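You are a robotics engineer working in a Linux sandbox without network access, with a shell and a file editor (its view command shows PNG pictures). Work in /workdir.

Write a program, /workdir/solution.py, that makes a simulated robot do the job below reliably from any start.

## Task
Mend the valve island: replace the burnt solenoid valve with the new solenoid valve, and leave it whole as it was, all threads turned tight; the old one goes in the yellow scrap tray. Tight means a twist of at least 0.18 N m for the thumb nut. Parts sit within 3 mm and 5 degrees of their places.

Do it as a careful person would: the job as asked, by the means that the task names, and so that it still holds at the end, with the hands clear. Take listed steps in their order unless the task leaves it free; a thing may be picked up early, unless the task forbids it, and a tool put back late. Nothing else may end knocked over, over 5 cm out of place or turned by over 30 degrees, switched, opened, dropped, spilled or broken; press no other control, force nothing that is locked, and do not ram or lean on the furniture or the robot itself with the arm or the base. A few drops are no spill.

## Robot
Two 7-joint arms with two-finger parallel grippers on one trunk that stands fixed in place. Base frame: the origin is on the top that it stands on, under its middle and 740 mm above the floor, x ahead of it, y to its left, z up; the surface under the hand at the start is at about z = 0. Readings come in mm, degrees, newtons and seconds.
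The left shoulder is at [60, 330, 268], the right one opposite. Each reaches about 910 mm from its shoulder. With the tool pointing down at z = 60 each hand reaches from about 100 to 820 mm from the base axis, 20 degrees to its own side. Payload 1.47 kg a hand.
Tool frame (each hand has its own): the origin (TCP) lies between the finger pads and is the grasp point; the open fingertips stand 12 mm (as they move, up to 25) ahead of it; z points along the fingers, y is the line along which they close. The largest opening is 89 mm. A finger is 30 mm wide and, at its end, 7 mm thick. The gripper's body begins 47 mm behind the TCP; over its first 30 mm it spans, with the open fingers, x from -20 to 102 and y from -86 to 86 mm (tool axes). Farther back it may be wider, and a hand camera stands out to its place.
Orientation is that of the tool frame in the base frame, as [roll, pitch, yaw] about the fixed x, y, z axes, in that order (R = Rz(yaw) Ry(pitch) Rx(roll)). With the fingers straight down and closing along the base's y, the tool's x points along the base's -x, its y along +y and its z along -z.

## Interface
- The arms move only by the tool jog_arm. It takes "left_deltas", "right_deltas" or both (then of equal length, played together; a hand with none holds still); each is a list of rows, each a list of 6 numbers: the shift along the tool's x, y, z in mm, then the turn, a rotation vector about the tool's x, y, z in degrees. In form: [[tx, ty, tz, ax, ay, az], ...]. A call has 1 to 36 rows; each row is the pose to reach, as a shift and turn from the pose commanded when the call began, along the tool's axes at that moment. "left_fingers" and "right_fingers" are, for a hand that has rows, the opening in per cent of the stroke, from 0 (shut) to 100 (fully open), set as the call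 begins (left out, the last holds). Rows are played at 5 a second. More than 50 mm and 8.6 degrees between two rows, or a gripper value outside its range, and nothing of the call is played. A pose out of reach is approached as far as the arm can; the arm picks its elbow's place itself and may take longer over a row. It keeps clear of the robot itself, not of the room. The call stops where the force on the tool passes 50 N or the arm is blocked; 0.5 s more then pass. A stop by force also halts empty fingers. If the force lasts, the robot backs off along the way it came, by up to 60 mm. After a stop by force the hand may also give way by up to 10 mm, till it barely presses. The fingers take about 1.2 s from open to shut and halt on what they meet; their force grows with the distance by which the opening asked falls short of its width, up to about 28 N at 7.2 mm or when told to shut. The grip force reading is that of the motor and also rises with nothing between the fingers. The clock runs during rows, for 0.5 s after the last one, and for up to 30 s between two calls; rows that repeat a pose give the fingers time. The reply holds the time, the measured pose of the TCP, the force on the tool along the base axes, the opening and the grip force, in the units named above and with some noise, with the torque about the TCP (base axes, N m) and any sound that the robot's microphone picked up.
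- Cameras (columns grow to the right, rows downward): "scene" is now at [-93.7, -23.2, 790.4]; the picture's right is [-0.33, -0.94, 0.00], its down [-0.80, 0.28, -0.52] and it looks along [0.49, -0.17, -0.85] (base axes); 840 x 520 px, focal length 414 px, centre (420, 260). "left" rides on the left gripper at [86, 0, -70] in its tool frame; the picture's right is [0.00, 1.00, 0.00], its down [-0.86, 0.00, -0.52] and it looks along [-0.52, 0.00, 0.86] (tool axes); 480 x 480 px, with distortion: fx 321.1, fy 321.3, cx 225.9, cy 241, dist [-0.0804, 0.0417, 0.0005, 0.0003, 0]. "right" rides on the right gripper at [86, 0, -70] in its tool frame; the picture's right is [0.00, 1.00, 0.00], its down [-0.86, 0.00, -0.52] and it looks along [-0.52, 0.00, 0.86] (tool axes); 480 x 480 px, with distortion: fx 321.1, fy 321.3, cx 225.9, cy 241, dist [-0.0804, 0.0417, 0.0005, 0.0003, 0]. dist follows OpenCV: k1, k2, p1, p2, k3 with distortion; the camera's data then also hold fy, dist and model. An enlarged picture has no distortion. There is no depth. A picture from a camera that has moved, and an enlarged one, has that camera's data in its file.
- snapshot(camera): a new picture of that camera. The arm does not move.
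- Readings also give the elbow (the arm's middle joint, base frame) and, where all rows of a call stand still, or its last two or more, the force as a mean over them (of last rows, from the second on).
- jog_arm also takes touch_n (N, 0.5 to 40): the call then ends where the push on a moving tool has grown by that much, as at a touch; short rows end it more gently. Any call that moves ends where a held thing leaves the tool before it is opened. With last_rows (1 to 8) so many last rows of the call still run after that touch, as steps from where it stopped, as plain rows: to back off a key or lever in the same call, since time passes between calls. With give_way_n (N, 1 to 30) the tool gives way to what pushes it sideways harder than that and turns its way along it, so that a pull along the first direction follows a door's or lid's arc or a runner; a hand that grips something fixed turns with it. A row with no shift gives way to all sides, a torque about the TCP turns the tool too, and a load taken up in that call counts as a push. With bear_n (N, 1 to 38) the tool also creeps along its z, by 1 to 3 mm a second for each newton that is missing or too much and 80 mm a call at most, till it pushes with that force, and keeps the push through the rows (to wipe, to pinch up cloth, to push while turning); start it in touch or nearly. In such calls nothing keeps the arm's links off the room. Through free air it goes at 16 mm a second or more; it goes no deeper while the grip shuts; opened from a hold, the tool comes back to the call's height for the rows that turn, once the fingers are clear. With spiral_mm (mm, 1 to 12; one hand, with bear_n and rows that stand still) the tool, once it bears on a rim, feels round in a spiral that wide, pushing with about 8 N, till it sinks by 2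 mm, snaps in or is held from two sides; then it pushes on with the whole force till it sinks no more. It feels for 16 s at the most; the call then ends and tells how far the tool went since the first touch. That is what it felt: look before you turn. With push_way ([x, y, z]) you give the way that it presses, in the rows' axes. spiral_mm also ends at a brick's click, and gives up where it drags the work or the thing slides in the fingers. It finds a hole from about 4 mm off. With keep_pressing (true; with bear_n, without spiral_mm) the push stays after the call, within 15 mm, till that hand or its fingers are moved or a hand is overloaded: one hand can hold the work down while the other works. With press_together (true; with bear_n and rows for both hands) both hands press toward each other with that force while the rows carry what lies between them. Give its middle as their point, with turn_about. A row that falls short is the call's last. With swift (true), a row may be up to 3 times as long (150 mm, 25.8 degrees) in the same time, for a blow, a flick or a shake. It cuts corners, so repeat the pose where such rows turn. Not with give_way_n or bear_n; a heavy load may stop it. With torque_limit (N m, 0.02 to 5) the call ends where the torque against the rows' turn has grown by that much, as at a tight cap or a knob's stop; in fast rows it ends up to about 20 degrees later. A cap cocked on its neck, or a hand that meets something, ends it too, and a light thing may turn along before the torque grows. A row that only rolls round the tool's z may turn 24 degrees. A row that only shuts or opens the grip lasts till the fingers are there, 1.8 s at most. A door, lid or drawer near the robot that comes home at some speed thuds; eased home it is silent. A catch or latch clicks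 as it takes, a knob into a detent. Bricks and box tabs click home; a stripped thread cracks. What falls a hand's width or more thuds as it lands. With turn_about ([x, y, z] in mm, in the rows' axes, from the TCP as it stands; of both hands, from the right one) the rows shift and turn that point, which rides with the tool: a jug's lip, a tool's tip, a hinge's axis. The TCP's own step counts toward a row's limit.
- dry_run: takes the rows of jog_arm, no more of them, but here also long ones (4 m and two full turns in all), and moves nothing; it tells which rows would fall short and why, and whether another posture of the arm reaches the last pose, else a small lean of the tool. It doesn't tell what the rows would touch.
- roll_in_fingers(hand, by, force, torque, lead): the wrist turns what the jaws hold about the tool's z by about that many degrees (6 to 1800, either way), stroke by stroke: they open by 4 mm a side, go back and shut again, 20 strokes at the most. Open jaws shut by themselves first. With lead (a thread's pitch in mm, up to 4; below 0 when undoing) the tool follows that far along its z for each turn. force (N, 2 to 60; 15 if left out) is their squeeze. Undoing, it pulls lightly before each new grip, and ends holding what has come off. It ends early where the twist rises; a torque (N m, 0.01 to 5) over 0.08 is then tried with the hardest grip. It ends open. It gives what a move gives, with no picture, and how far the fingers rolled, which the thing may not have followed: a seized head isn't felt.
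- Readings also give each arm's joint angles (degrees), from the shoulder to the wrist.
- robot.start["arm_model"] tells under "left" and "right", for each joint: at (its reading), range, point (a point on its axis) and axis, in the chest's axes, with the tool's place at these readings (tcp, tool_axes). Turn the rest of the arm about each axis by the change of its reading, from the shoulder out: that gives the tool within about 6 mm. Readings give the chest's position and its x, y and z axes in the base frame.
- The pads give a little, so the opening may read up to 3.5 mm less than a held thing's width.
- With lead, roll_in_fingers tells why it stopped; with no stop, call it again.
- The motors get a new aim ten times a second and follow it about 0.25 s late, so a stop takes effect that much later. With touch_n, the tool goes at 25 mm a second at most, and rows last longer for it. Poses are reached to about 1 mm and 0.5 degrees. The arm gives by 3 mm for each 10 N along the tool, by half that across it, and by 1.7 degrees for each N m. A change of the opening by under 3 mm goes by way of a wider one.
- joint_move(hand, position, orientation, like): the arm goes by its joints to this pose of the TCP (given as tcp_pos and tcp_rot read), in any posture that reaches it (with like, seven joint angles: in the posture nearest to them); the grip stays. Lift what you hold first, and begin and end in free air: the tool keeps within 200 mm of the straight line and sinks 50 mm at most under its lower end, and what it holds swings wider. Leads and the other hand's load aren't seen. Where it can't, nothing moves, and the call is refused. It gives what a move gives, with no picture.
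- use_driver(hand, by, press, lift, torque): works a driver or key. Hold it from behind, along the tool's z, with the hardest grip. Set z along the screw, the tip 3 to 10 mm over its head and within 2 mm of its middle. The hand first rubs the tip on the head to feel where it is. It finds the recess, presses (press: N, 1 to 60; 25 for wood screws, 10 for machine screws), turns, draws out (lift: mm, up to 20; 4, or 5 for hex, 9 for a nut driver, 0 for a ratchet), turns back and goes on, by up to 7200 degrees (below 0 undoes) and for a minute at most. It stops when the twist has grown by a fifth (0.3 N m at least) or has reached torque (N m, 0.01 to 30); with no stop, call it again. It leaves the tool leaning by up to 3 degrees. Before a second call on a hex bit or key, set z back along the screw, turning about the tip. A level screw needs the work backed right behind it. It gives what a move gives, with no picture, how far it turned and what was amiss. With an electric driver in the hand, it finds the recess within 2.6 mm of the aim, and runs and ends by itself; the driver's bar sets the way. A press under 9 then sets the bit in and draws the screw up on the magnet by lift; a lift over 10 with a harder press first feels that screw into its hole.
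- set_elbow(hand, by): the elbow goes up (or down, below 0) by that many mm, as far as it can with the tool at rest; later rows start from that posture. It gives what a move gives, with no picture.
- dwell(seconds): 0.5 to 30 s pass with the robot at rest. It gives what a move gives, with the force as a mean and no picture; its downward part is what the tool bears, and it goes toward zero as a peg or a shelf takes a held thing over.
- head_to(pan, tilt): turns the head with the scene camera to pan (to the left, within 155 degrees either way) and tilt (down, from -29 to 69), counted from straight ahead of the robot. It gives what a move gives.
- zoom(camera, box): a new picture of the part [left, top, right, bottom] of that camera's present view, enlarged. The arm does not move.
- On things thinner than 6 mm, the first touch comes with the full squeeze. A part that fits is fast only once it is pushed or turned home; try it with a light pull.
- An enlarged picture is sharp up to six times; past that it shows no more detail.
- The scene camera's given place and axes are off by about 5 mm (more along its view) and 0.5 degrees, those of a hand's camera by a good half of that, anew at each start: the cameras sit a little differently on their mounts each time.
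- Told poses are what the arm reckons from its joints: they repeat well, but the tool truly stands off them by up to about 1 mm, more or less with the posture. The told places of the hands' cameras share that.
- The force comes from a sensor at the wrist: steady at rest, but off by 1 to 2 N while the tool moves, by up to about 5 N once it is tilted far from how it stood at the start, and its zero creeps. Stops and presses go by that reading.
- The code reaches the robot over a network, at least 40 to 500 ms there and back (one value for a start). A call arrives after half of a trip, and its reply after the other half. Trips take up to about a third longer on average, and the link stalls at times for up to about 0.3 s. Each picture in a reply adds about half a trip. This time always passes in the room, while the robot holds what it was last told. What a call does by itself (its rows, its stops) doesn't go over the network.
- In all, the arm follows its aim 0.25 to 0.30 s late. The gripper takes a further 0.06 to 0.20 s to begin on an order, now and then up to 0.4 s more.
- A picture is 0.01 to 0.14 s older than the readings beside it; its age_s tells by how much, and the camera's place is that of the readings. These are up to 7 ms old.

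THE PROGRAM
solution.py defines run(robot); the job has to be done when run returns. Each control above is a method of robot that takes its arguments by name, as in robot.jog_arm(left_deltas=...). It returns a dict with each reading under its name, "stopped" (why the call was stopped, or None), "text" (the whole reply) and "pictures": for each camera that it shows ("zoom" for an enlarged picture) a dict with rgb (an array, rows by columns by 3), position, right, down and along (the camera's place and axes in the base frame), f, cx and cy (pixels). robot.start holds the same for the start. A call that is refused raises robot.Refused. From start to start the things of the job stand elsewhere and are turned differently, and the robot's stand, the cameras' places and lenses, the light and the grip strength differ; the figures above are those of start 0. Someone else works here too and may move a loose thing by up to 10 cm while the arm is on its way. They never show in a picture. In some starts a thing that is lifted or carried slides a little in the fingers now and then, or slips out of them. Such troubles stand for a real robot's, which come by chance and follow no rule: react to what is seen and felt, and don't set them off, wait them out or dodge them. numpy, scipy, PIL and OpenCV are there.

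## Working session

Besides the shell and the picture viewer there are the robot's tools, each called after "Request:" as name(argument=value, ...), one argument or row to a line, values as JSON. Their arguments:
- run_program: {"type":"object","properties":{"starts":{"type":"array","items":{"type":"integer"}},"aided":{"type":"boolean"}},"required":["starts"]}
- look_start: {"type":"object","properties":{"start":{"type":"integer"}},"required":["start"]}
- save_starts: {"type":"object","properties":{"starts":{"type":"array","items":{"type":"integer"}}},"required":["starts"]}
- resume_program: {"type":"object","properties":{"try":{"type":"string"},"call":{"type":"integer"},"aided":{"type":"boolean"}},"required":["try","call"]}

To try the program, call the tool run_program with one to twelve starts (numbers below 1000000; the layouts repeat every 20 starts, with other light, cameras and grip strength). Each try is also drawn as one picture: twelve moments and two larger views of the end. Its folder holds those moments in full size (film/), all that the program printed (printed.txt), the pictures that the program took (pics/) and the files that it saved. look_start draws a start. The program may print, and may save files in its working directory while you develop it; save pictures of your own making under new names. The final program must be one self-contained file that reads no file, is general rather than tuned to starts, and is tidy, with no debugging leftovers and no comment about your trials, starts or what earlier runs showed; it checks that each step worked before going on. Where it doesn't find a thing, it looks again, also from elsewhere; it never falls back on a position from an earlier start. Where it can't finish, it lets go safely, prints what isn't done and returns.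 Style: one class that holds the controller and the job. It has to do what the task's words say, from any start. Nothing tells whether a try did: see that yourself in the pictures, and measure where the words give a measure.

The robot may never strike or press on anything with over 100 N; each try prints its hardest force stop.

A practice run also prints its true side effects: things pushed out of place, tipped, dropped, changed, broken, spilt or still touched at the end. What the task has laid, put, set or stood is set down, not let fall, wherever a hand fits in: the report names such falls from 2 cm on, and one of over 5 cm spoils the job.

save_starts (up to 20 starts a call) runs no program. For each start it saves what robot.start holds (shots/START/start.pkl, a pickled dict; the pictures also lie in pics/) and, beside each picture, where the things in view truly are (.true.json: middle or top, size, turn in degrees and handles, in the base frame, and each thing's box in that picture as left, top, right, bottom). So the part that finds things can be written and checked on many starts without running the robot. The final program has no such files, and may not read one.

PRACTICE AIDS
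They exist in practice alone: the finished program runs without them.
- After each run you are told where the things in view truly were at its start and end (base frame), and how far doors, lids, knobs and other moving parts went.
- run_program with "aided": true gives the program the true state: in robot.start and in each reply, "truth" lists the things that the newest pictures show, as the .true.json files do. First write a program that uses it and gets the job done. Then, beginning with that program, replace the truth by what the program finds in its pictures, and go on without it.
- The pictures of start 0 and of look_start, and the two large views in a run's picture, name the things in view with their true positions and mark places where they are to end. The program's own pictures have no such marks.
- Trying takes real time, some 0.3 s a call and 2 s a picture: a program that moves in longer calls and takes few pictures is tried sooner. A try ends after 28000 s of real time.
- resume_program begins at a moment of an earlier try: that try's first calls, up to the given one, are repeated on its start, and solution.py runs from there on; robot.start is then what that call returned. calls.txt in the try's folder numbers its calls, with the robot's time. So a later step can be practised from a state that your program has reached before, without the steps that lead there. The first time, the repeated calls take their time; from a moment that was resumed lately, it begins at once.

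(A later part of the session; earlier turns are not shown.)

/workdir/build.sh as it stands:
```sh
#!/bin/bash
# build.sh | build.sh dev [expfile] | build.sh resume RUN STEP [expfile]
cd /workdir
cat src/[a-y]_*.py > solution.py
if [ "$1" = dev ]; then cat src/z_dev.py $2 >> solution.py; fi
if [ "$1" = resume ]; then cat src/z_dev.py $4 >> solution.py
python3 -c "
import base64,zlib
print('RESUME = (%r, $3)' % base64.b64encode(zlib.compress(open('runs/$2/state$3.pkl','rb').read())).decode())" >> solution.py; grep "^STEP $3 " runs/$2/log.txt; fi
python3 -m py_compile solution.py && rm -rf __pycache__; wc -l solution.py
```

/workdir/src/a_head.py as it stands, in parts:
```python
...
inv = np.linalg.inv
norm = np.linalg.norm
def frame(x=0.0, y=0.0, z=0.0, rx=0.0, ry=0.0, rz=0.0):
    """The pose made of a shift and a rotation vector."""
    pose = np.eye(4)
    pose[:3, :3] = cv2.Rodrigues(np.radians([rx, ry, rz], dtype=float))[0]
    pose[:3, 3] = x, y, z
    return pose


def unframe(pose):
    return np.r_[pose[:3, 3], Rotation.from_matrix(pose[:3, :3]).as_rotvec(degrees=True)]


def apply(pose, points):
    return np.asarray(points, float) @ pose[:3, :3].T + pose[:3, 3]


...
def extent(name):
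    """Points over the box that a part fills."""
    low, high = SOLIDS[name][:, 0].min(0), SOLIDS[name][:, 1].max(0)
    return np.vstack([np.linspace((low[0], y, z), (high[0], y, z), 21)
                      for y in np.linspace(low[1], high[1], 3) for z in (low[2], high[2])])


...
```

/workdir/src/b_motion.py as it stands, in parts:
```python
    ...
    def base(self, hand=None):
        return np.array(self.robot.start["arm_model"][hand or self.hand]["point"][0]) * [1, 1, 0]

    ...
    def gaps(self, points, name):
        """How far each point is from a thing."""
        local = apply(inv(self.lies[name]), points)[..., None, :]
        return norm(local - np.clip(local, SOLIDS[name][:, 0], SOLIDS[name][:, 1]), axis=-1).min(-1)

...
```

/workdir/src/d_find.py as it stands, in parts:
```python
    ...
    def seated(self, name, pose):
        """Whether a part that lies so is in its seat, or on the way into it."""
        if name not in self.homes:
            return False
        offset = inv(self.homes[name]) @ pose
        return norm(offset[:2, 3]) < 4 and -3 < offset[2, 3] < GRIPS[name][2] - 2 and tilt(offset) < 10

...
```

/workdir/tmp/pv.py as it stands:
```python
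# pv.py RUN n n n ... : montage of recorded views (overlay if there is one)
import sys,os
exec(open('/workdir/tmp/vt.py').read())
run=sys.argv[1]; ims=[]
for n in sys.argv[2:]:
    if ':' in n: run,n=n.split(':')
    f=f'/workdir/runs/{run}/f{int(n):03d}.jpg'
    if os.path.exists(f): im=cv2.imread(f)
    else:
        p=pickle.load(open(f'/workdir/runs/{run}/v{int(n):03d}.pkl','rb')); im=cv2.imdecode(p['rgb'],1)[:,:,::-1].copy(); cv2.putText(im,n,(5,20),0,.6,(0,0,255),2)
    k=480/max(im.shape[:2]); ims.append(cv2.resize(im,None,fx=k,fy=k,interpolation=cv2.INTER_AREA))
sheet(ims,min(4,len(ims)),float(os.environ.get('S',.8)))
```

```bash
cd /workdir && cat > tmp/x_move.py <<'EOF'


DevBase = Dev
class Dev(DevBase):
    """practice only: shifts the believed place of loose things, as if someone had moved them"""
    def carry(s, name, deliver):
        if not hasattr(s, "rng"):
            s.rng = np.random.default_rng([1, int(abs(s.mount["scene"][0, 3]) * 100)])
        thing = "tray" if name == "burnt valve" else name
        if not s.seated(thing, s.lies[thing]):
            old = s.lies[thing]
            for _ in range(200):
                d = apply(frame(rz=s.rng.uniform(0, 360)), [s.rng.choice([12, 25, 50, 80, 100]), 0, 0])
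                new = frame(*old[:3, 3] + d, rz=s.rng.uniform(-40, 40)) @ frame(*-old[:3, 3]) @ old
                pts = apply(new, extent(thing))
                if (min(s.gaps(pts, o).min() for o in s.lies if o != thing) > 30 and norm(new[:3, 3] - s.base(s.worker)) > 235
                        and norm(new[:2, 3]) > 160):
                    s.lies[thing] = new
                    s.log.write(f"     DROP (belief) {thing} by {d.round()} {unframe(inv(old) @ new)[5]:.0f}\n")
                    break
        return super().carry(name, deliver)
EOF
./build.sh dev tmp/x_move.py
```

```text
1576 solution.py
```

Request:
run_program(
  starts=[141,147,149,152,156],
  aided=true,
)

```text
start 141: the program ran to its end; ended at 692 s after 331 calls; force stops 0; side effects: none; picture: runs/034_start141/film.png
truly, at the start (base frame, mm): clamp bar middle [345.0, -178.0, 69.0], turned -45.0 degrees; solenoid valve middle [308.0, -125.0, 50.0], turned -45.0 degrees; solenoid valve middle [331.0, -147.0, 50.0], turned -45.0 degrees; solenoid valve middle [354.0, -170.0, 50.0], turned -45.0 degrees; new solenoid valve middle [267.0, 17.0, 25.0], turned -132.0 degrees; solenoid valve middle [399.0, -215.0, 50.0], turned -45.0 degrees; thumb nut middle [266.0, -99.0, 72.0], turned -45.0 degrees; thumb nut middle [424.0, -257.0, 72.0], turned -45.0 degrees; contact bridge middle [366.0, -158.0, 78.0], turned -45.0 degrees; burnt solenoid valve middle [376.0, -192.0, 50.0], turned -45.0 degrees; yellow scrap tray top [573.0, -375.0, 4.0], turned -45.0 degrees; leaflet middle [488.0, 59.0, 133.0], turned -40.0 degrees; valve holder middle [170.0, 28.0, 8.0], turned -45.0 degrees; scrap tray middle [573.0, -375.0, 15.0], turned -45.0 degrees
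truly, at the end (base frame, mm): clamp bar middle [345.0, -177.0, 69.0], turned -45.0 degrees; solenoid valve middle [308.0, -125.0, 50.0], turned -45.0 degrees; solenoid valve middle [331.0, -147.0, 50.0], turned -45.0 degrees; solenoid valve middle [354.0, -170.0, 50.0], turned -45.0 degrees; new solenoid valve middle [376.0, -192.0, 50.0], turned -45.0 degrees; solenoid valve middle [399.0, -215.0, 50.0], turned -45.0 degrees; thumb nut middle [266.0, -99.0, 72.0], turned -25.0 degrees; thumb nut middle [424.0, -257.0, 72.0], turned 8.0 degrees; contact bridge middle [366.0, -158.0, 78.0], turned -45.0 degrees; burnt solenoid valve middle [572.0, -375.0, 29.0], turned -45.0 degrees; yellow scrap tray top [573.0, -375.0, 4.0], turned -45.0 degrees; leaflet middle [488.0, 59.0, 133.0], turned -40.0 degrees; valve holder middle [170.0, 28.0, 8.0], turned -45.0 degrees; scrap tray middle [573.0, -375.0, 15.0], turned -45.0 degrees

start 147: the program ran to its end; ended at 703 s after 339 calls; force stops 0; side effects: none; picture: runs/034_start147/film.png
truly, at the start (base frame, mm): clamp bar middle [368.0, -220.0, 69.0], turned -90.0 degrees; solenoid valve middle [380.0, -156.0, 50.0], turned -90.0 degrees; solenoid valve middle [380.0, -188.0, 50.0], turned -90.0 degrees; solenoid valve middle [380.0, -220.0, 50.0], turned -90.0 degrees; new solenoid valve middle [277.0, -83.0, 25.0], turned -32.0 degrees; solenoid valve middle [380.0, -284.0, 50.0], turned -90.0 degrees; thumb nut middle [368.0, -108.0, 72.0], turned -90.0 degrees; thumb nut middle [368.0, -332.0, 72.0], turned -90.0 degrees; contact bridge middle [397.0, -220.0, 78.0], turned -90.0 degrees; burnt solenoid valve middle [380.0, -252.0, 50.0], turned -90.0 degrees; yellow scrap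 tray top [390.0, -520.0, 4.0], turned -90.0 degrees; leaflet middle [629.0, -117.0, 133.0], turned -98.0 degrees; scrap tray middle [390.0, -520.0, 15.0], turned -90.0 degrees; valve holder middle [390.0, 50.0, 8.0], turned -90.0 degrees
truly, at the end (base frame, mm): clamp bar middle [368.0, -220.0, 69.0], turned -90.0 degrees; solenoid valve middle [380.0, -156.0, 50.0], turned -90.0 degrees; solenoid valve middle [380.0, -188.0, 50.0], turned -90.0 degrees; solenoid valve middle [380.0, -220.0, 50.0], turned -90.0 degrees; new solenoid valve middle [380.0, -252.0, 50.0], turned -90.0 degrees; solenoid valve middle [380.0, -284.0, 50.0], turned -90.0 degrees; thumb nut middle [368.0, -108.0, 72.0], turned -7.0 degrees; thumb nut middle [368.0, -332.0, 72.0], turned -73.0 degrees; contact bridge middle [397.0, -220.0, 78.0], turned -90.0 degrees; burnt solenoid valve middle [391.0, -521.0, 29.0], turned 90.0 degrees; yellow scrap tray top [390.0, -520.0, 4.0], turned -90.0 degrees; leaflet middle [629.0, -117.0, 133.0], turned -98.0 degrees; valve holder middle [390.0, 50.0, 8.0], turned -90.0 degrees; scrap tray middle [390.0, -520.0, 15.0], turned -90.0 degrees
The nut at A slipped out of the fingers.

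start 149: the program ran to its end; ended at 27 s after 25 calls; force stops 0; side effects: none; picture: runs/034_start149/film.png
truly, at the start (base frame, mm): clamp bar middle [274.0, -108.0, 69.0], turned -45.0 degrees; solenoid valve middle [238.0, -54.0, 50.0], turned -45.0 degrees; solenoid valve middle [260.0, -76.0, 50.0], turned -45.0 degrees; solenoid valve middle [283.0, -99.0, 50.0], turned -45.0 degrees; new solenoid valve middle [35.0, 177.0, 25.0], turned 70.0 degrees; solenoid valve middle [328.0, -144.0, 50.0], turned -45.0 degrees; thumb nut middle [195.0, -28.0, 72.0], turned -45.0 degrees; thumb nut middle [354.0, -187.0, 72.0], turned -45.0 degrees; contact bridge middle [295.0, -87.0, 78.0], turned -45.0 degrees; burnt solenoid valve middle [305.0, -122.0, 50.0], turned -45.0 degrees; yellow scrap tray top [502.0, -304.0, 4.0], turned -45.0 degrees; leaflet middle [468.0, 69.0, 133.0], turned -41.0 degrees; scrap tray middle [502.0, -304.0, 15.0], turned -45.0 degrees; valve holder middle [99.0, 99.0, 8.0], turned -45.0 degrees
truly, at the end (base frame, mm): clamp bar middle [274.0, -108.0, 69.0], turned -45.0 degrees; solenoid valve middle [238.0, -54.0, 50.0], turned -45.0 degrees; solenoid valve middle [260.0, -76.0, 50.0], turned -45.0 degrees; solenoid valve middle [283.0, -99.0, 50.0], turned -45.0 degrees; new solenoid valve middle [35.0, 177.0, 25.0], turned 70.0 degrees; solenoid valve middle [328.0, -144.0, 50.0], turned -45.0 degrees; thumb nut middle [195.0, -28.0, 72.0], turned -45.0 degrees; thumb nut middle [354.0, -187.0, 72.0], turned -45.0 degrees; contact bridge middle [295.0, -87.0, 78.0], turned -45.0 degrees; burnt solenoid valve middle [305.0, -122.0, 50.0], turned -45.0 degrees; yellow scrap tray top [502.0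, -304.0, 4.0], turned -45.0 degrees; leaflet middle [468.0, 69.0, 133.0], turned -41.0 degrees; scrap tray middle [502.0, -304.0, 15.0], turned -45.0 degrees; valve holder middle [99.0, 99.0, 8.0], turned -45.0 degrees
Stopped: the valve island cannot be measured. Not done: look round; take the contact bridge off; take the nut at A off; take the nut at E off; take the clamp bar off; find the burnt valve; put the burnt valve in the tray; plug the new valve in; lay the clamp bar on; tighten the nut at A; tighten the nut at E; plug the contact bridge on.

start 152: the program ran to its end; ended at 1347 s after 580 calls; force stops 1, the hardest at 50 N; side effects: none; picture: runs/034_start152/film.png
truly, at the start (base frame, mm): clamp bar middle [317.0, 150.0, 69.0], turned -135.0 degrees; solenoid valve middle [370.0, 187.0, 50.0], turned -135.0 degrees; solenoid valve middle [348.0, 164.0, 50.0], turned -135.0 degrees; solenoid valve middle [325.0, 142.0, 50.0], turned -135.0 degrees; new solenoid valve middle [420.0, 329.0, 25.0], turned -49.0 degrees; solenoid valve middle [280.0, 96.0, 50.0], turned -135.0 degrees; thumb nut middle [396.0, 229.0, 72.0], turned -135.0 degrees; thumb nut middle [238.0, 71.0, 72.0], turned -135.0 degrees; contact bridge middle [337.0, 130.0, 78.0], turned -135.0 degrees; burnt solenoid valve middle [303.0, 119.0, 50.0], turned -135.0 degrees; yellow scrap tray top [120.0, -78.0, 4.0], turned -135.0 degrees; leaflet middle [564.0, 69.0, 133.0], turned -123.0 degrees; valve holder middle [523.0, 325.0, 8.0], turned -135.0 degrees
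truly, at the end (base frame, mm): clamp bar middle [317.0, 150.0, 69.0], turned -135.0 degrees; solenoid valve middle [371.0, 187.0, 50.0], turned -135.0 degrees; solenoid valve middle [348.0, 164.0, 50.0], turned -135.0 degrees; solenoid valve middle [325.0, 142.0, 50.0], turned -135.0 degrees; new solenoid valve middle [303.0, 119.0, 50.0], turned -135.0 degrees; solenoid valve middle [280.0, 96.0, 50.0], turned -135.0 degrees; thumb nut middle [396.0, 229.0, 72.0], turned -74.0 degrees; thumb nut middle [238.0, 71.0, 72.0], turned -134.0 degrees; contact bridge middle [337.0, 130.0, 78.0], turned -135.0 degrees; burnt solenoid valve middle [120.0, -78.0, 29.0], turned -135.0 degrees; yellow scrap tray top [120.0, -78.0, 4.0], turned -135.0 degrees; leaflet middle [564.0, 69.0, 133.0], turned -123.0 degrees; valve holder middle [523.0, 325.0, 8.0], turned -135.0 degrees; scrap tray middle [120.0, -78.0, 15.0], turned -135.0 degrees
The bridge does not go into its seat.
The bridge has slid far in the fingers.

start 156: the program ran to its end; ended at 772 s after 342 calls; force stops 0; side effects: none; picture: runs/034_start156/film.png
truly, at the start (base frame, mm): clamp bar middle [345.0, -108.0, 69.0], turned -45.0 degrees; solenoid valve middle [308.0, -54.0, 50.0], turned -45.0 degrees; solenoid valve middle [331.0, -76.0, 50.0], turned -45.0 degrees; solenoid valve middle [354.0, -99.0, 50.0], turned -45.0 degrees; new solenoid valve middle [201.0, -62.0, 25.0], turned -116.0 degrees; solenoid valve middle [399.0, -144.0, 50.0], turned -45.0 degrees; thumb nut middle [266.0, -28.0, 72.0], turned -45.0 degrees; thumb nut middle [424.0, -187.0, 72.0], turned -45.0 degrees; contact bridge middle [366.0, -87.0, 78.0], turned -45.0 degrees; burnt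 solenoid valve middle [376.0, -122.0, 50.0], turned -45.0 degrees; yellow scrap tray top [573.0, -304.0, 4.0], turned -45.0 degrees; leaflet middle [599.0, 12.0, 133.0], turned -44.0 degrees; scrap tray middle [573.0, -304.0, 15.0], turned -45.0 degrees; valve holder middle [170.0, 99.0, 8.0], turned -45.0 degrees
truly, at the end (base frame, mm): clamp bar middle [345.0, -107.0, 69.0], turned -45.0 degrees; solenoid valve middle [308.0, -54.0, 50.0], turned -45.0 degrees; solenoid valve middle [331.0, -76.0, 50.0], turned -45.0 degrees; solenoid valve middle [354.0, -99.0, 50.0], turned -45.0 degrees; new solenoid valve middle [376.0, -122.0, 50.0], turned -45.0 degrees; solenoid valve middle [399.0, -144.0, 50.0], turned -45.0 degrees; thumb nut middle [266.0, -28.0, 72.0], turned -78.0 degrees; thumb nut middle [424.0, -187.0, 72.0], turned -38.0 degrees; contact bridge middle [366.0, -87.0, 78.0], turned -45.0 degrees; burnt solenoid valve middle [573.0, -304.0, 29.0], turned 135.0 degrees; yellow scrap tray top [573.0, -304.0, 4.0], turned -45.0 degrees; leaflet middle [599.0, 12.0, 133.0], turned -44.0 degrees; valve holder middle [170.0, 99.0, 8.0], turned -45.0 degrees; scrap tray middle [573.0, -304.0, 15.0], turned -45.0 degrees
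```

```bash
cd /workdir; cat runs/034_start149/log.txt | sed -E 's/\[ +/[/g; s/  +/ /g; s/ F\[[^]]*\] Tz[^ ]*//' | cut -c1-190 | head -44
```

```text
STEP 0 after call 0
#1 t2 survey/park/move l [274.2 150.2 589.9] h180.0 t0.1 op88.9 
#2 t4 survey/park/move r [339.9 -342.9 590.1] h179.9 t0.1 op88.9 
#3 survey/find_island/recognise/look scene [0, 0, 840, 520]
#4 survey/find_island/recognise/look scene [388, 165, 519, 297]
 ident1 island 0.80 d[-0.9 -1.1 0. 0. 0. -0.1] at [278.9 -119.4 0. ] x[0.71 -0.71 0. ] z[0. 0. 1.] err[4.9 -11.4 0. ] truetilt0
#5 survey/look scene [0, 0, 840, 520]
 flat leaflet 0.80 d[-7. 0.4 0.2 0. -0.3 0.6] at [13. 170.1 0. ] x[1. 0.06 0. ] z[-0.03 0.45 0.89]
#6 survey/recognise/look scene [0, 0, 840, 520]
#7 survey/recognise/look scene [274, 326, 364, 416]
 ident1 new valve 0.92 d[3.2 5. 0. 0. 0. -21.5] at [-376.9 30. -0. ] x[-0.42 0.91 0. ] z[0. 0. 1.] err[5.2 -6.7 -0.4] truetilt0
#8 survey/recognise/look scene [0, 0, 840, 520]
#9 survey/recognise/look scene [473, 97, 580, 203]
 ident1 tray 0.86 d[3.8 -0.3 0. 0. 0. -40.5] at [303.2 21.3 -0. ] x[-1. -0.03 0. ] z[0. 0. 1.]
#10 t11 survey/calibrate/inspect_island/reach/swing r [-10.2 28.9 200.5] h-179.9 t0.1 op88.9 
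#11 survey/calibrate/inspect_island/look right [38, 1, 412, 374]
 flat island 0.44 d[-11.4 2.5 0. 0. 0. -0.1] at [-11.4 2.5 0. ] x[1. -0. 0.] z[0. 0. 1.] err[0.1 -2.1 0. ] truetilt0
#12 t13 survey/calibrate/inspect_island/reach/swing r [0.5 28.3 134.2] h-179.9 t0.2 op88.9 
#13 survey/calibrate/inspect_island/look right [0, 0, 480, 480]
 flat island 0.39 d[-10.8 2.6 -0. 0. 0. -0.2] at [-10.8 2.6 -0. ] x[1. -0. 0.] z[0. 0. 1.] err[0.7 -2. 0. ] truetilt0
#14 t15 survey/calibrate/inspect_island/reach/swing r [-112.2 0.2 149.7] h-179.8 t0.2 op88.9 
#15 survey/calibrate/inspect_island/look right [143, 154, 304, 316]
#16 t18 survey/calibrate/inspect_island/reach/swing r [0.5 20.3 190.2] h89.9 t0.3 op88.9 
#17 survey/calibrate/inspect_island/look right [6, 0, 444, 438]
 flat island 0.44 d[-13.5 6.9 -0. 0. 0. -0.6] at [-13.5 6.9 -0. ] x[1. -0.01 0. ] z[0. 0. 1.] err[-2. 2.3 0. ] truetilt0
#18 t20 survey/calibrate/inspect_island/reach/swing r [112.3 -0.3 149.5] h-0.3 t0.1 op88.9 
#19 survey/calibrate/inspect_island/look right [143, 155, 304, 317]
#20 t22 survey/calibrate/inspect_island/reach/swing r [-0.3 28.9 135.2] h-0.1 t0.1 op88.9 
#21 survey/calibrate/inspect_island/look right [0, 0, 480, 480]
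 flat island 0.36 d[-7.3 4.6 0. 0. 0. 2. ] at [-7.3 4.6 0. ] x[1. 0.04 0. ] z[0. 0. 1.] err[4.2 -0. 0. ] truetilt0
#22 t24 survey/calibrate/inspect_island/reach/swing r [9.6 29.1 200. ] h-0.1 t0.1 op88.9 
#23 survey/calibrate/inspect_island/look right [36, 0, 413, 376]
 flat island 0.51 d[-9.8 6.6 -0. 0. 0. -0. ] at [-9.8 6.6 -0. ] x[1. -0. 0.] z[0. 0. 1.] err[1.8 1.9 0. ] truetilt0
FAILED RuntimeError('the valve island cannot be measured') go:1529 survey:905 calibrate:1510 calibrate:885
#24 t26 let_go/fingers r {'fingers': 99.56} [19.5 22.6 199.9] h-0.1 t0.1 op88.9 
#25 t26 let_go r [19.6 21.9 220.4] h-0.1 t0.1 op88.9 
```

```bash
cd /workdir && awk '/^STEP 11/{on=1} on' runs/034_start152/log.txt | sed -E 's/\[ +/[/g; s/  +/ /g; s/ Tz[^ ]*//; s/ t[0-9]+ / /' | grep -vE "examine|/look " | cut -c1-200 | head -40
```

```text
STEP 11 after call 298
 DROP (belief) bridge by [22. 13. 0.] -3
#299 pick/approach/reach/swing l [-23.8 -74. 93.8] h-3.0 t0.1 F[-0.5 -0.4 -0.1] op32.5 
 grasp bridge left hold[0. 0. 38.5] z[0. -0. -1.] y[0. -1. 0.] w20 gap22 fit True
 flat bridge 0.67 d[-7.1 -7. 0. 0. 0. 2.9] at [-31.5 -80.3 0. ] x[1. -0. 0.] z[0. 0. 1.] err[-31.7 0.3 0.1] truetilt0
#301 pick/approach/reach/swing l [-31.1 -80.5 93.9] h-0.1 t0.1 F[-0.1 -0.6 0.2] op32.5 
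 grasp bridge left hold[0. 0. 38.5] z[0. -0. -1.] y[0. -1. 0.] w20 gap22 fit True
 flat bridge 0.69 d[-0.1 0.1 0. 0. 0. 0. ] at [-31.6 -80.2 0. ] x[1. -0. 0.] z[0. 0. 1.] err[-31.9 0.5 0.1] truetilt0
#303 pick/close_on/move l {'fingers': 47.33} [-31.9 -79.9 93.7] h-0.1 t0.1 F[-0.2 -0.4 0.1] op42.4 
#304 pick/close_on/feel l {'touch_n': 6} [-31.3 -80.1 38.6] h-0.1 t0.1 F[-0.6 -0.5 0.4] op42.4 
#305 pick/close_on/fingers l {'fingers': 0} [-31.4 -80.2 38.6] h-0.1 t0.1 F[-0.4 -0.6 0.3] op19.9 
 pose bridge 0.75 d[0.2 0.3 -0.3 0. -0.1 0. ] at [-31.4 -79.8 -0.3] x[1. -0. 0.] z[-0. -0. 1.] err[-31.7 0.9 -0.2] truetilt1
#307 pick/move l [-31.4 -80.2 63.9] h-0.1 t0.1 F[-0.5 -0.9 -0.6] op19.9 held[32. 1. 0.] tilt1 
#308 plug_in/enter/travel/reach/move l [-31.2 -79.9 115.3] h-0.1 t0.1 F[-0.7 -0.7 -0.8] op19.9 held[32. 0. -0.] tilt1 
#309 plug_in/enter/travel/reach/swing l [0.2 28.9 134.4] h-0.1 t0.1 F[-0.2 -0.6 -0.6] op19.9 held[32. 0. -0.] tilt1 
 pose bridge 0.75 d[0.2 0.3 0.1 0. -0.1 -0. ] at [0.4 29.3 95.6] x[1. -0. 0.] z[-0. -0. 1.] err[-31.9 0.4 -0.3] truetilt1
 pose bridge 0.57 d[2.6 0.3 -0.9 -0. -3.5 0. ] at [2.8 29.3 94.6] x[1. -0. 0.06] z[-0.06 -0. 1. ] err[-30.3 0.4 -1.3] truetilt1
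 regard bridge still
#311 plug_in/enter/move l [0.2 28.9 134.4] h-0.1 t0.1 F[-0.1 -0.8 -0.6] op19.9 held[32. 0. -0.] tilt1 
#312 plug_in/enter/feel l {'touch_n': 5} [-0.2 29.3 115.7] h-0.1 t0.1 F[-0.7 -0.7 -0.7] op19.9 held[33. 0. 0.] tilt1 
#313 plug_in/enter/feel l {'touch_n': 4} [0.2 29.5 112.4] h0.0 t0.3 F[-0.4 -0.8 0.6] op19.9 held[32. 1. -0.] tilt1 STOP5 force 
#314 plug_in/enter/feel l {'touch_n': 20} [0.2 30.2 108.6] h0.1 t0.8 F[0.1 -0.1 1.4] op19.9 held[33. 0. 2.] tilt4 STOP8 force 
#315 plug_in/enter/feel l {'touch_n': 20} [0. 28.8 135. ] h0.1 t0.1 F[-0.1 -0.7 -1. ] op19.9 held[32. 0. 1.] tilt3 
 pose bridge 0.73 d[-0.6 0.5 0.7 -0. 2.8 0. ] at [-0.6 29.4 96.7] x[1. 0. -0.05] z[0.05 -0. 1. ] err[-32.2 0.5 1.8] truetilt3
 pose bridge 0.73 d[-0.7 0.5 0.6 -0. 2.9 0. ] at [-0.8 29.4 96.7] x[1. 0. -0.05] z[0.05 -0. 1. ] err[-32.3 0.5 1.8] truetilt3
 regard bridge SLID [1.28 0. -0.61 0. -2.82 0. ]
#317 plug_in/enter/move l [-1. 29.5 134.1] h0.1 t2.5 F[-0.6 -0.5 -0.5] op19.9 held[32. 1. 2.] tilt1 
#318 plug_in/enter/feel l {'touch_n': 5} [-0.7 29.3 114.8] h0.1 t2.5 F[-0.8 -0.8 -0.7] op19.9 held[32. 0. 2.] tilt1 
#319 plug_in/enter/feel l {'touch_n': 4} [-1. 29.4 111.6] h0.1 t2.4 F[-0.1 -0.5 0.1] op19.9 held[32. 1. 2.] tilt1 STOP4 force 
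#320 plug_in/enter l {'bear_n': 8, 'spiral_mm': 3} [0. 31.4 109.9] h4.4 t2.2 F[-1.6 1.1 4.4] op19.9 held[32. 0. 2.] tilt2 the left tool went since the first touch: [-0.1, -1.2, -1.4]
#321 plug_in/enter/feel l {'touch_n': 20} [0.5 30.3 107.8] h4.0 t2.2 F[-0.3 -0.4 1.1] op19.9 held[32. 0. 3.] tilt4 STOP6 force 
#322 plug_in/enter/feel l {'touch_n': 20} [-0.2 29.7 134.1] h4.0 t2.9 F[-0.8 -0.6 -1.1] op19.9 held[32. -0. 3.] tilt3 
 pose bridge 0.76 d[-1. 0.5 0.4 0. 3.1 -0. ] at [0. 30.2 96.3] x[1. 0.07 -0.05] z[0.05 0. 1. ] err[-32.2 -2.1 1.4] truetilt3
 pose bridge 0.56 d[1.3 0.4 -1.1 -0. -0.7 -0. ] at [2.4 30.4 94.7] x[1. 0.07 0.02] z[-0.02 -0. 1. ] err[-30.8 -2.1 -0.2] truetilt3
 regard bridge SLID [1.07 0. -0.37 -0. -3.13 0. ]
#324 plug_in/enter/move l [-1.9 27.4 133.4] h-0.4 t6.3 F[-0.6 -0.8 -0.6] op19.9 held[32. 0. 4.] tilt1 
#325 plug_in/enter/feel l {'touch_n': 5} [-1.9 26.6 113.9] h-0.4 t6.3 F[-0.8 -0.8 -0.6] op19.9 held[32. 0. 3.] tilt1 
#326 plug_in/enter/feel l {'touch_n': 4} [-2.2 27.6 111.7] h-0.4 t6.2 F[-0.9 -1.2 0.6] op19.9 held[32. -0. 4.] tilt1 STOP4 force 
#327 plug_in/enter l {'bear_n': 8, 'spiral_mm': 4} [-9.2 26.6 108.1] h1.7 t3.7 F[-0.4 -3.5 6.7] op19.9 held[32. 0. 4.] tilt4 the left tool went since the first touch: [4.2, 5.7, -3.3]
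#328 plug_in/enter/feel l {'touch_n': 20} [-9.2 26.6 108.2] h1.6 t3.7 F[0.5 -1.6 1.4] op19.9 held[32. 0. 4.] tilt4 STOP6 force 
```

```bash
cd /workdir && grep -n -B5 -A2 -E "50 N|STOP[0-9]+ force" runs/034_start152/log.txt | grep -B5 -A2 -E "(move|swing|fingers|release)[a-z/]* l .*STOP" | sed -E 's/\[ +/[/g; s/  +/ /g; s/ Tz[^ ]*//; s/ t[0-9]+ / /' | cut -c1-210 | head -12; S=1 python3 tmp/pv.py 034_start149 11 13 15
```

```text
(no output)
```

View /workdir/tmp/a.png

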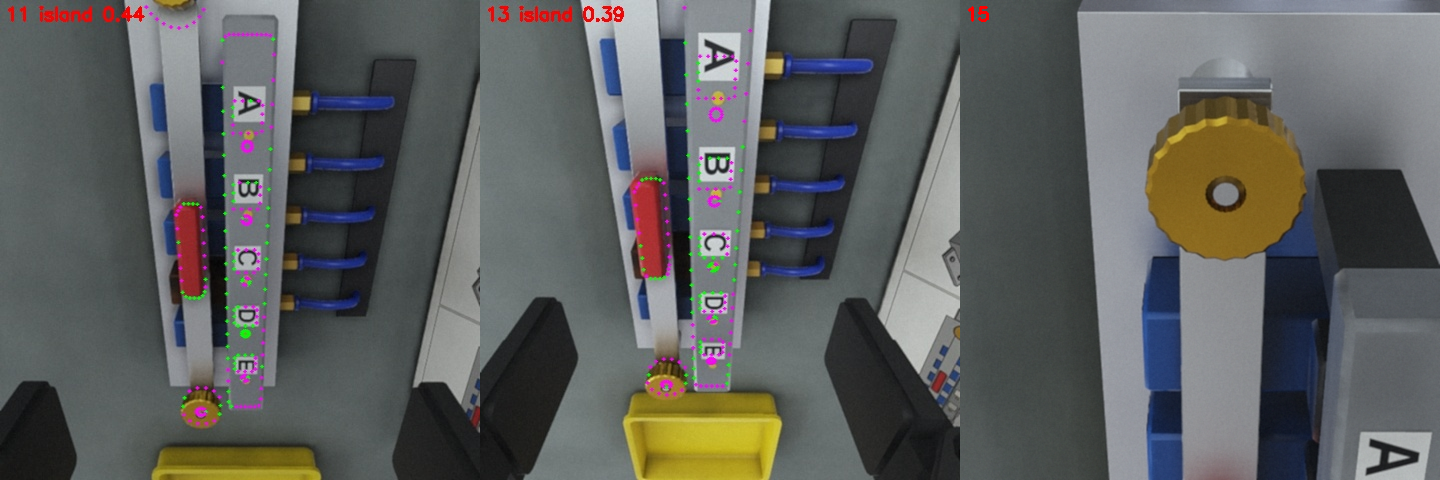

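```bash
cd /workdir && ls && wc -l src/*.py && cat build.sh && cat src/a_head.py
```

```text
build.sh
pics
runs
shots
solution.py
src
start0
tmp
  214 src/a_head.py
  217 src/b_motion.py
  223 src/c_vision.py
  279 src/d_find.py
  498 src/e_job.py
  124 src/z_dev.py
 1555 total
#!/bin/bash
# build.sh | build.sh dev [expfile] | build.sh resume RUN STEP [expfile]
cd /workdir
cat src/[a-y]_*.py > solution.py
if [ "$1" = dev ]; then cat src/z_dev.py $2 >> solution.py; fi
if [ "$1" = resume ]; then cat src/z_dev.py $4 >> solution.py
python3 -c "
import base64,zlib
print('RESUME = (%r, $3)' % base64.b64encode(zlib.compress(open('runs/$2/state$3.pkl','rb').read())).decode())" >> solution.py; grep "^STEP $3 " runs/$2/log.txt; fi
python3 -m py_compile solution.py && rm -rf __pycache__; wc -l solution.py
"""Mend the valve island: swap the burnt solenoid valve for the new one.

Lengths are in mm, angles in degrees, and poses are 4 x 4 matrices in the base frame.
The island's frame lies on the table under the middle of the clamp bar, with x from
valve A to valve E and y toward the contact bridge. A part's frame lies under its foot.
"""
import heapq
import itertools

import cv2
import numpy as np
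from scipy.optimize import least_squares
from scipy.spatial.transform import Rotation

inv = np.linalg.inv
norm = np.linalg.norm


def frame(x=0.0, y=0.0, z=0.0, rx=0.0, ry=0.0, rz=0.0):
    """The pose made of a shift and a rotation vector."""
    pose = np.eye(4)
    pose[:3, :3] = cv2.Rodrigues(np.radians([rx, ry, rz], dtype=float))[0]
    pose[:3, 3] = x, y, z
    return pose


def unframe(pose):
    return np.r_[pose[:3, 3], Rotation.from_matrix(pose[:3, :3]).as_rotvec(degrees=True)]


def apply(pose, points):
    return np.asarray(points, float) @ pose[:3, :3].T + pose[:3, 3]


def raised(pose, by):
    return frame(z=by) @ pose


def backed(tool, by):
    """A tool's pose drawn upward in the plane of its fingers."""
    way = [0, 0, 1] - tool[:3, 1] * tool[2, 1]
    return frame(*by * way / norm(way)) @ tool


def tilt(pose):
    return np.degrees(np.arccos(np.clip(pose[2, 2], -1, 1)))


def wrap(angle):
    return (angle + 180.0) % 360.0 - 180.0


def bearing(vector):
    return np.degrees(np.arctan2(vector[1], vector[0]))


def block(low, high, bevel=0.0):
    """The corners of a box with bevelled edges."""
    low, high = np.array(low, float), np.array(high, float)
    signs = np.array(list(itertools.product((-1, 1), repeat=3)))
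    halves = [(high - low) / 2 - bevel * (1 - axis) for axis in np.eye(3)]
    return np.unique(np.vstack([(low + high) / 2 + signs * half for half in halves]), axis=0)


def drum(x, y, *rings):
    """The points of upright circles, each given as (radius, height)."""
    turn = np.linspace(0, 2 * np.pi, 24, endpoint=False)
    return np.vstack([np.c_[x + r * np.cos(turn), y + r * np.sin(turn), 0 * turn + z] for r, z in rings])


def moved(shape, pose):
    return [(hue, apply(pose, points), solid) for hue, points, solid in shape]


def corners(shape):
    return np.vstack([points for _, points, _ in shape])


def landed(shape, pose):
    """A shape's pose let down onto the table."""
    return raised(pose, -apply(pose, corners(shape))[:, 2].min())


def beads(start, end, radius, count=5):
    """A row of spheres, each as (x, y, z, radius)."""
    return np.c_[np.linspace(start, end, count), np.full(count, radius)]


def lowest(pose, spheres):
    return (apply(pose, spheres[:, :3])[:, 2] - spheres[:, 3]).min()


def tip_reach(opening):
    """How far the fingertips stand ahead of the TCP."""
    return np.interp(opening, (0, 20, 40, 62, 89), (24.6, 25.2, 24.0, 20.4, 12.4))


def gripper(opening):
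    """Spheres that cover a hand and its camera, in the tool's frame."""
    half, tip = opening / 2, tip_reach(opening)
    finger = np.array([(15, half, tip, 0), (15, half + 7, tip, 0), (10, half + 3, tip - 5, 5), (7, half + 6, tip - 22, 9)])
    side = np.vstack([finger, finger * [-1, 1, 1, 1], (0, half + 14, -35, 16), (0, half + 22, -62, 22), (78, 22, -72, 26)])
    return np.vstack([side, side * [1, -1, 1, 1], beads((0, 0, -105), (0, 0, -250), 52, 4)])


# A shape is a list of convex marks, its body first: (what sets it off from its surround, its points, is it solid).
YELLOW, RED, BLUE, LIGHT, DARK, ANY = range(6)
SLOTS = {"valve A": -64, "valve B": -32, "valve C": 0, "valve D": 32, "valve E": 64}
NUTS = ("nut at A", "nut at E")
VALVES = ("new valve", "burnt valve")
LONG = ("bridge", "bar")


def valve_shape(body_hue, coil_hue):
    return [(body_hue, block((-10, -28, 9.5), (10, 28, 33), 1.5), True),
            (coil_hue, block((-10, 6, 33), (10, 28, 49), 1.5), True),
            (LIGHT, block((-5.6, 13, 49.2), (-2.4, 21, 49.2)), False),
            (LIGHT, block((2.4, 13, 49.2), (5.6, 21, 49.2)), False),
            (YELLOW, drum(0, -14, (4, 1), (4, 9), (3, 0)), True),
            (YELLOW, drum(0, 14, (3, 1), (3, 9), (2, 0)), True)]


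NUT = [(YELLOW, drum(0, 0, (11.6, 4), (12.6, 5), (12.6, 14), (11.6, 15)), True),
       (DARK, drum(0, 0, (3.2, 15)), False),
       (ANY, drum(0, 0, (7, 0), (7, 4)), True),
       (DARK, drum(0, 0, (3.2, 0)), False)]
SHAPES = {
    "bridge": [(ANY, block((-96, -10, 10), (96, 10, 28), 2), True),
               (YELLOW, drum(-88, 0, (3, 1), (3, 10), (2, 0)), True),
               (YELLOW, drum(88, 0, (2, 1), (2, 10), (1.2, 0)), True)]
              + [(YELLOW, drum(x + 7, 0, (2, 28.2)), False) for x in SLOTS.values()]
              + [(LIGHT, block((x - 10, -6, 28), (x + 2, 6, 28)), False) for x in SLOTS.values()],
    "bar": [(ANY, block((-124, -8, 0), (124, 8, 6), 0.6), True),
            (RED, block((-25, -6, 6), (25, 6, 22), 2.5), True)]
           + [(DARK, drum(x, 0, (3.5, 5.5)), False) for x in (-112, 112)],
    NUTS[0]: NUT,
    NUTS[1]: NUT,
    "new valve": valve_shape(BLUE, DARK),
    "burnt valve": valve_shape(RED, ANY),
    "tray": [(YELLOW, np.vstack([drum(x, y, (10, 30), (4, 0)) for x in (-58.5, 58.5) for y in (-68.5, 68.5)]), True)],
    "leaflet": [(LIGHT, block((-210, 0, 0), (210, 2, 310)), True)],
}
HOMES = {"bridge": frame(0, 29, 64), "bar": frame(0, 0, 58), NUTS[0]: frame(-112, 0, 64), NUTS[1]: frame(112, 0, 64),
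         **{name: frame(x, 12, 25) for name, x in SLOTS.items()}}
SHAPES["island"] = (moved(SHAPES["bridge"], HOMES["bridge"]) + moved(SHAPES["bar"][1:2], HOMES["bar"])
                    + moved(NUT[:2], HOMES[NUTS[0]]) + moved(NUT[:2], HOMES[NUTS[1]]))
SHAPES["valve row"] = [mark for name in SLOTS for mark in moved(valve_shape(ANY, ANY)[:4], HOMES[name])]

# The boxes that a thing fills, each as its lowest and its highest corner.
SOLIDS = {name: np.array([(points.min(0), points.max(0)) for _, points, solid in shape if solid])
          for name, shape in SHAPES.items()}
SOLIDS.update(dict.fromkeys(SLOTS, SOLIDS["new valve"]))
SOLIDS["tray"] = np.array([((-69, -79, 0), (69, 79, 4)), ((-69, -79, 0), (-58, 79, 30)), ((58, -79, 0), (69, 79, 30)),
                           ((-69, -79, 0), (69, -68, 30)), ((-69, 68, 0), (69, 79, 30))])
SOLIDS["manifold"] = np.array([((-130, -26, 0), (130, 54, 34)), ((-150, -16, 0), (150, 44, 4)), ((-69, 54, 0), (69, 112, 26)),
                               ((-95, 20, 34), (-81, 38, 74)), ((-116, -4, 34), (-108, 4, 78)),
                               ((81, 20, 34), (95, 38, 74)), ((108, -4, 34), (116, 4, 78))])
LEVELS = (0, 34, 60, 74)    # the heights on which a fallen part may come to rest

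# For each part: the TCP's height over its foot in the grip, its width between the fingers,
# and how far over its seat it first meets the island.
GRIPS = {"bridge": (38.5, 20, 10), "bar": (33, 12, 20),
         **dict.fromkeys(NUTS, (28, 25, 14)), **dict.fromkeys(VALVES, (39.5, 56, 9))}

# The ways in which each part can lie on the table, upright first.
FACES = [frame(rx=rx, ry=ry) for rx, ry in ((0, 0), (90, 0), (-90, 0), (180, 0), (0, 90), (0, -90))]
RESTS = {name: [landed(SHAPES[name], face) for face in faces]
         for names, faces in ((LONG, FACES[:4]), (NUTS, FACES + [frame(rx=42)]), (VALVES, FACES + [frame(rx=155)]))
         for name in names}


def extent(name):
    """Points over the box that a part fills."""
    low, high = SOLIDS[name][:, 0].min(0), SOLIDS[name][:, 1].max(0)
    return np.vstack([np.linspace((low[0], y, z), (high[0], y, z), 21)
                      for y in np.linspace(low[1], high[1], 3) for z in (low[2], high[2])])


HANDS = ("left", "right")
OTHER = {"left": "right", "right": "left"}
DOWN = frame(rx=180)    # the tool pointing down, with its camera toward x
PADS = frame(z=18)      # the middle of a grip in the tool's frame
WRIST_TURN = 140        # how far the last joint is turned either way
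HOVER = 55              # how far over a grip the hand stands to look
TRAY_FLOOR = 4
TURNING_HEIGHT = 33     # of the TCP over a nut's seat while it turns the nut
PITCH = 1.0             # of the nuts' thread
THREAD = 5.7            # how far a nut rises before it is off its thread
TIGHT, FIRM = 0.25, 0.42    # the twists (N m) that a nut has to withstand, and that it is given at most
LIKELY = 0.45           # the share of a thing's outline that a picture has to show


class ValveIslandMender:
    """The controller and the job.

    A step that cannot be done raises RuntimeError. A part that gets away, and has to be looked for
    and taken anew, raises InterruptedError.
    """

    def __init__(self, robot):
        self.robot = robot
        self.reading = dict(robot.start)
        self.aim = {hand: self.tool(hand) for hand in HANDS}        # the commanded poses
        self.lenses, self.mount = {}, {}        # each camera's whole view, and its pose on what carries it
        for camera, picture in robot.start["pictures"].items():
            self.note_camera(camera, picture)
        self.hand = self.worker = HANDS[0]      # the hand now in use, and the one that works on the island
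        self.island = np.eye(4)
        self.lies = {}                          # the pose of each thing that is not in the hand
        self.homes = {}                         # the pose of each part in its seat
        self.held, self.width = None, 0.0
        self.grip = self.seems = np.eye(4)      # the held part's pose in the tool's frame, and how a picture showed it
        self.cells, self.bare = None, None      # a grid over the table, and where it was seen to be empty
```

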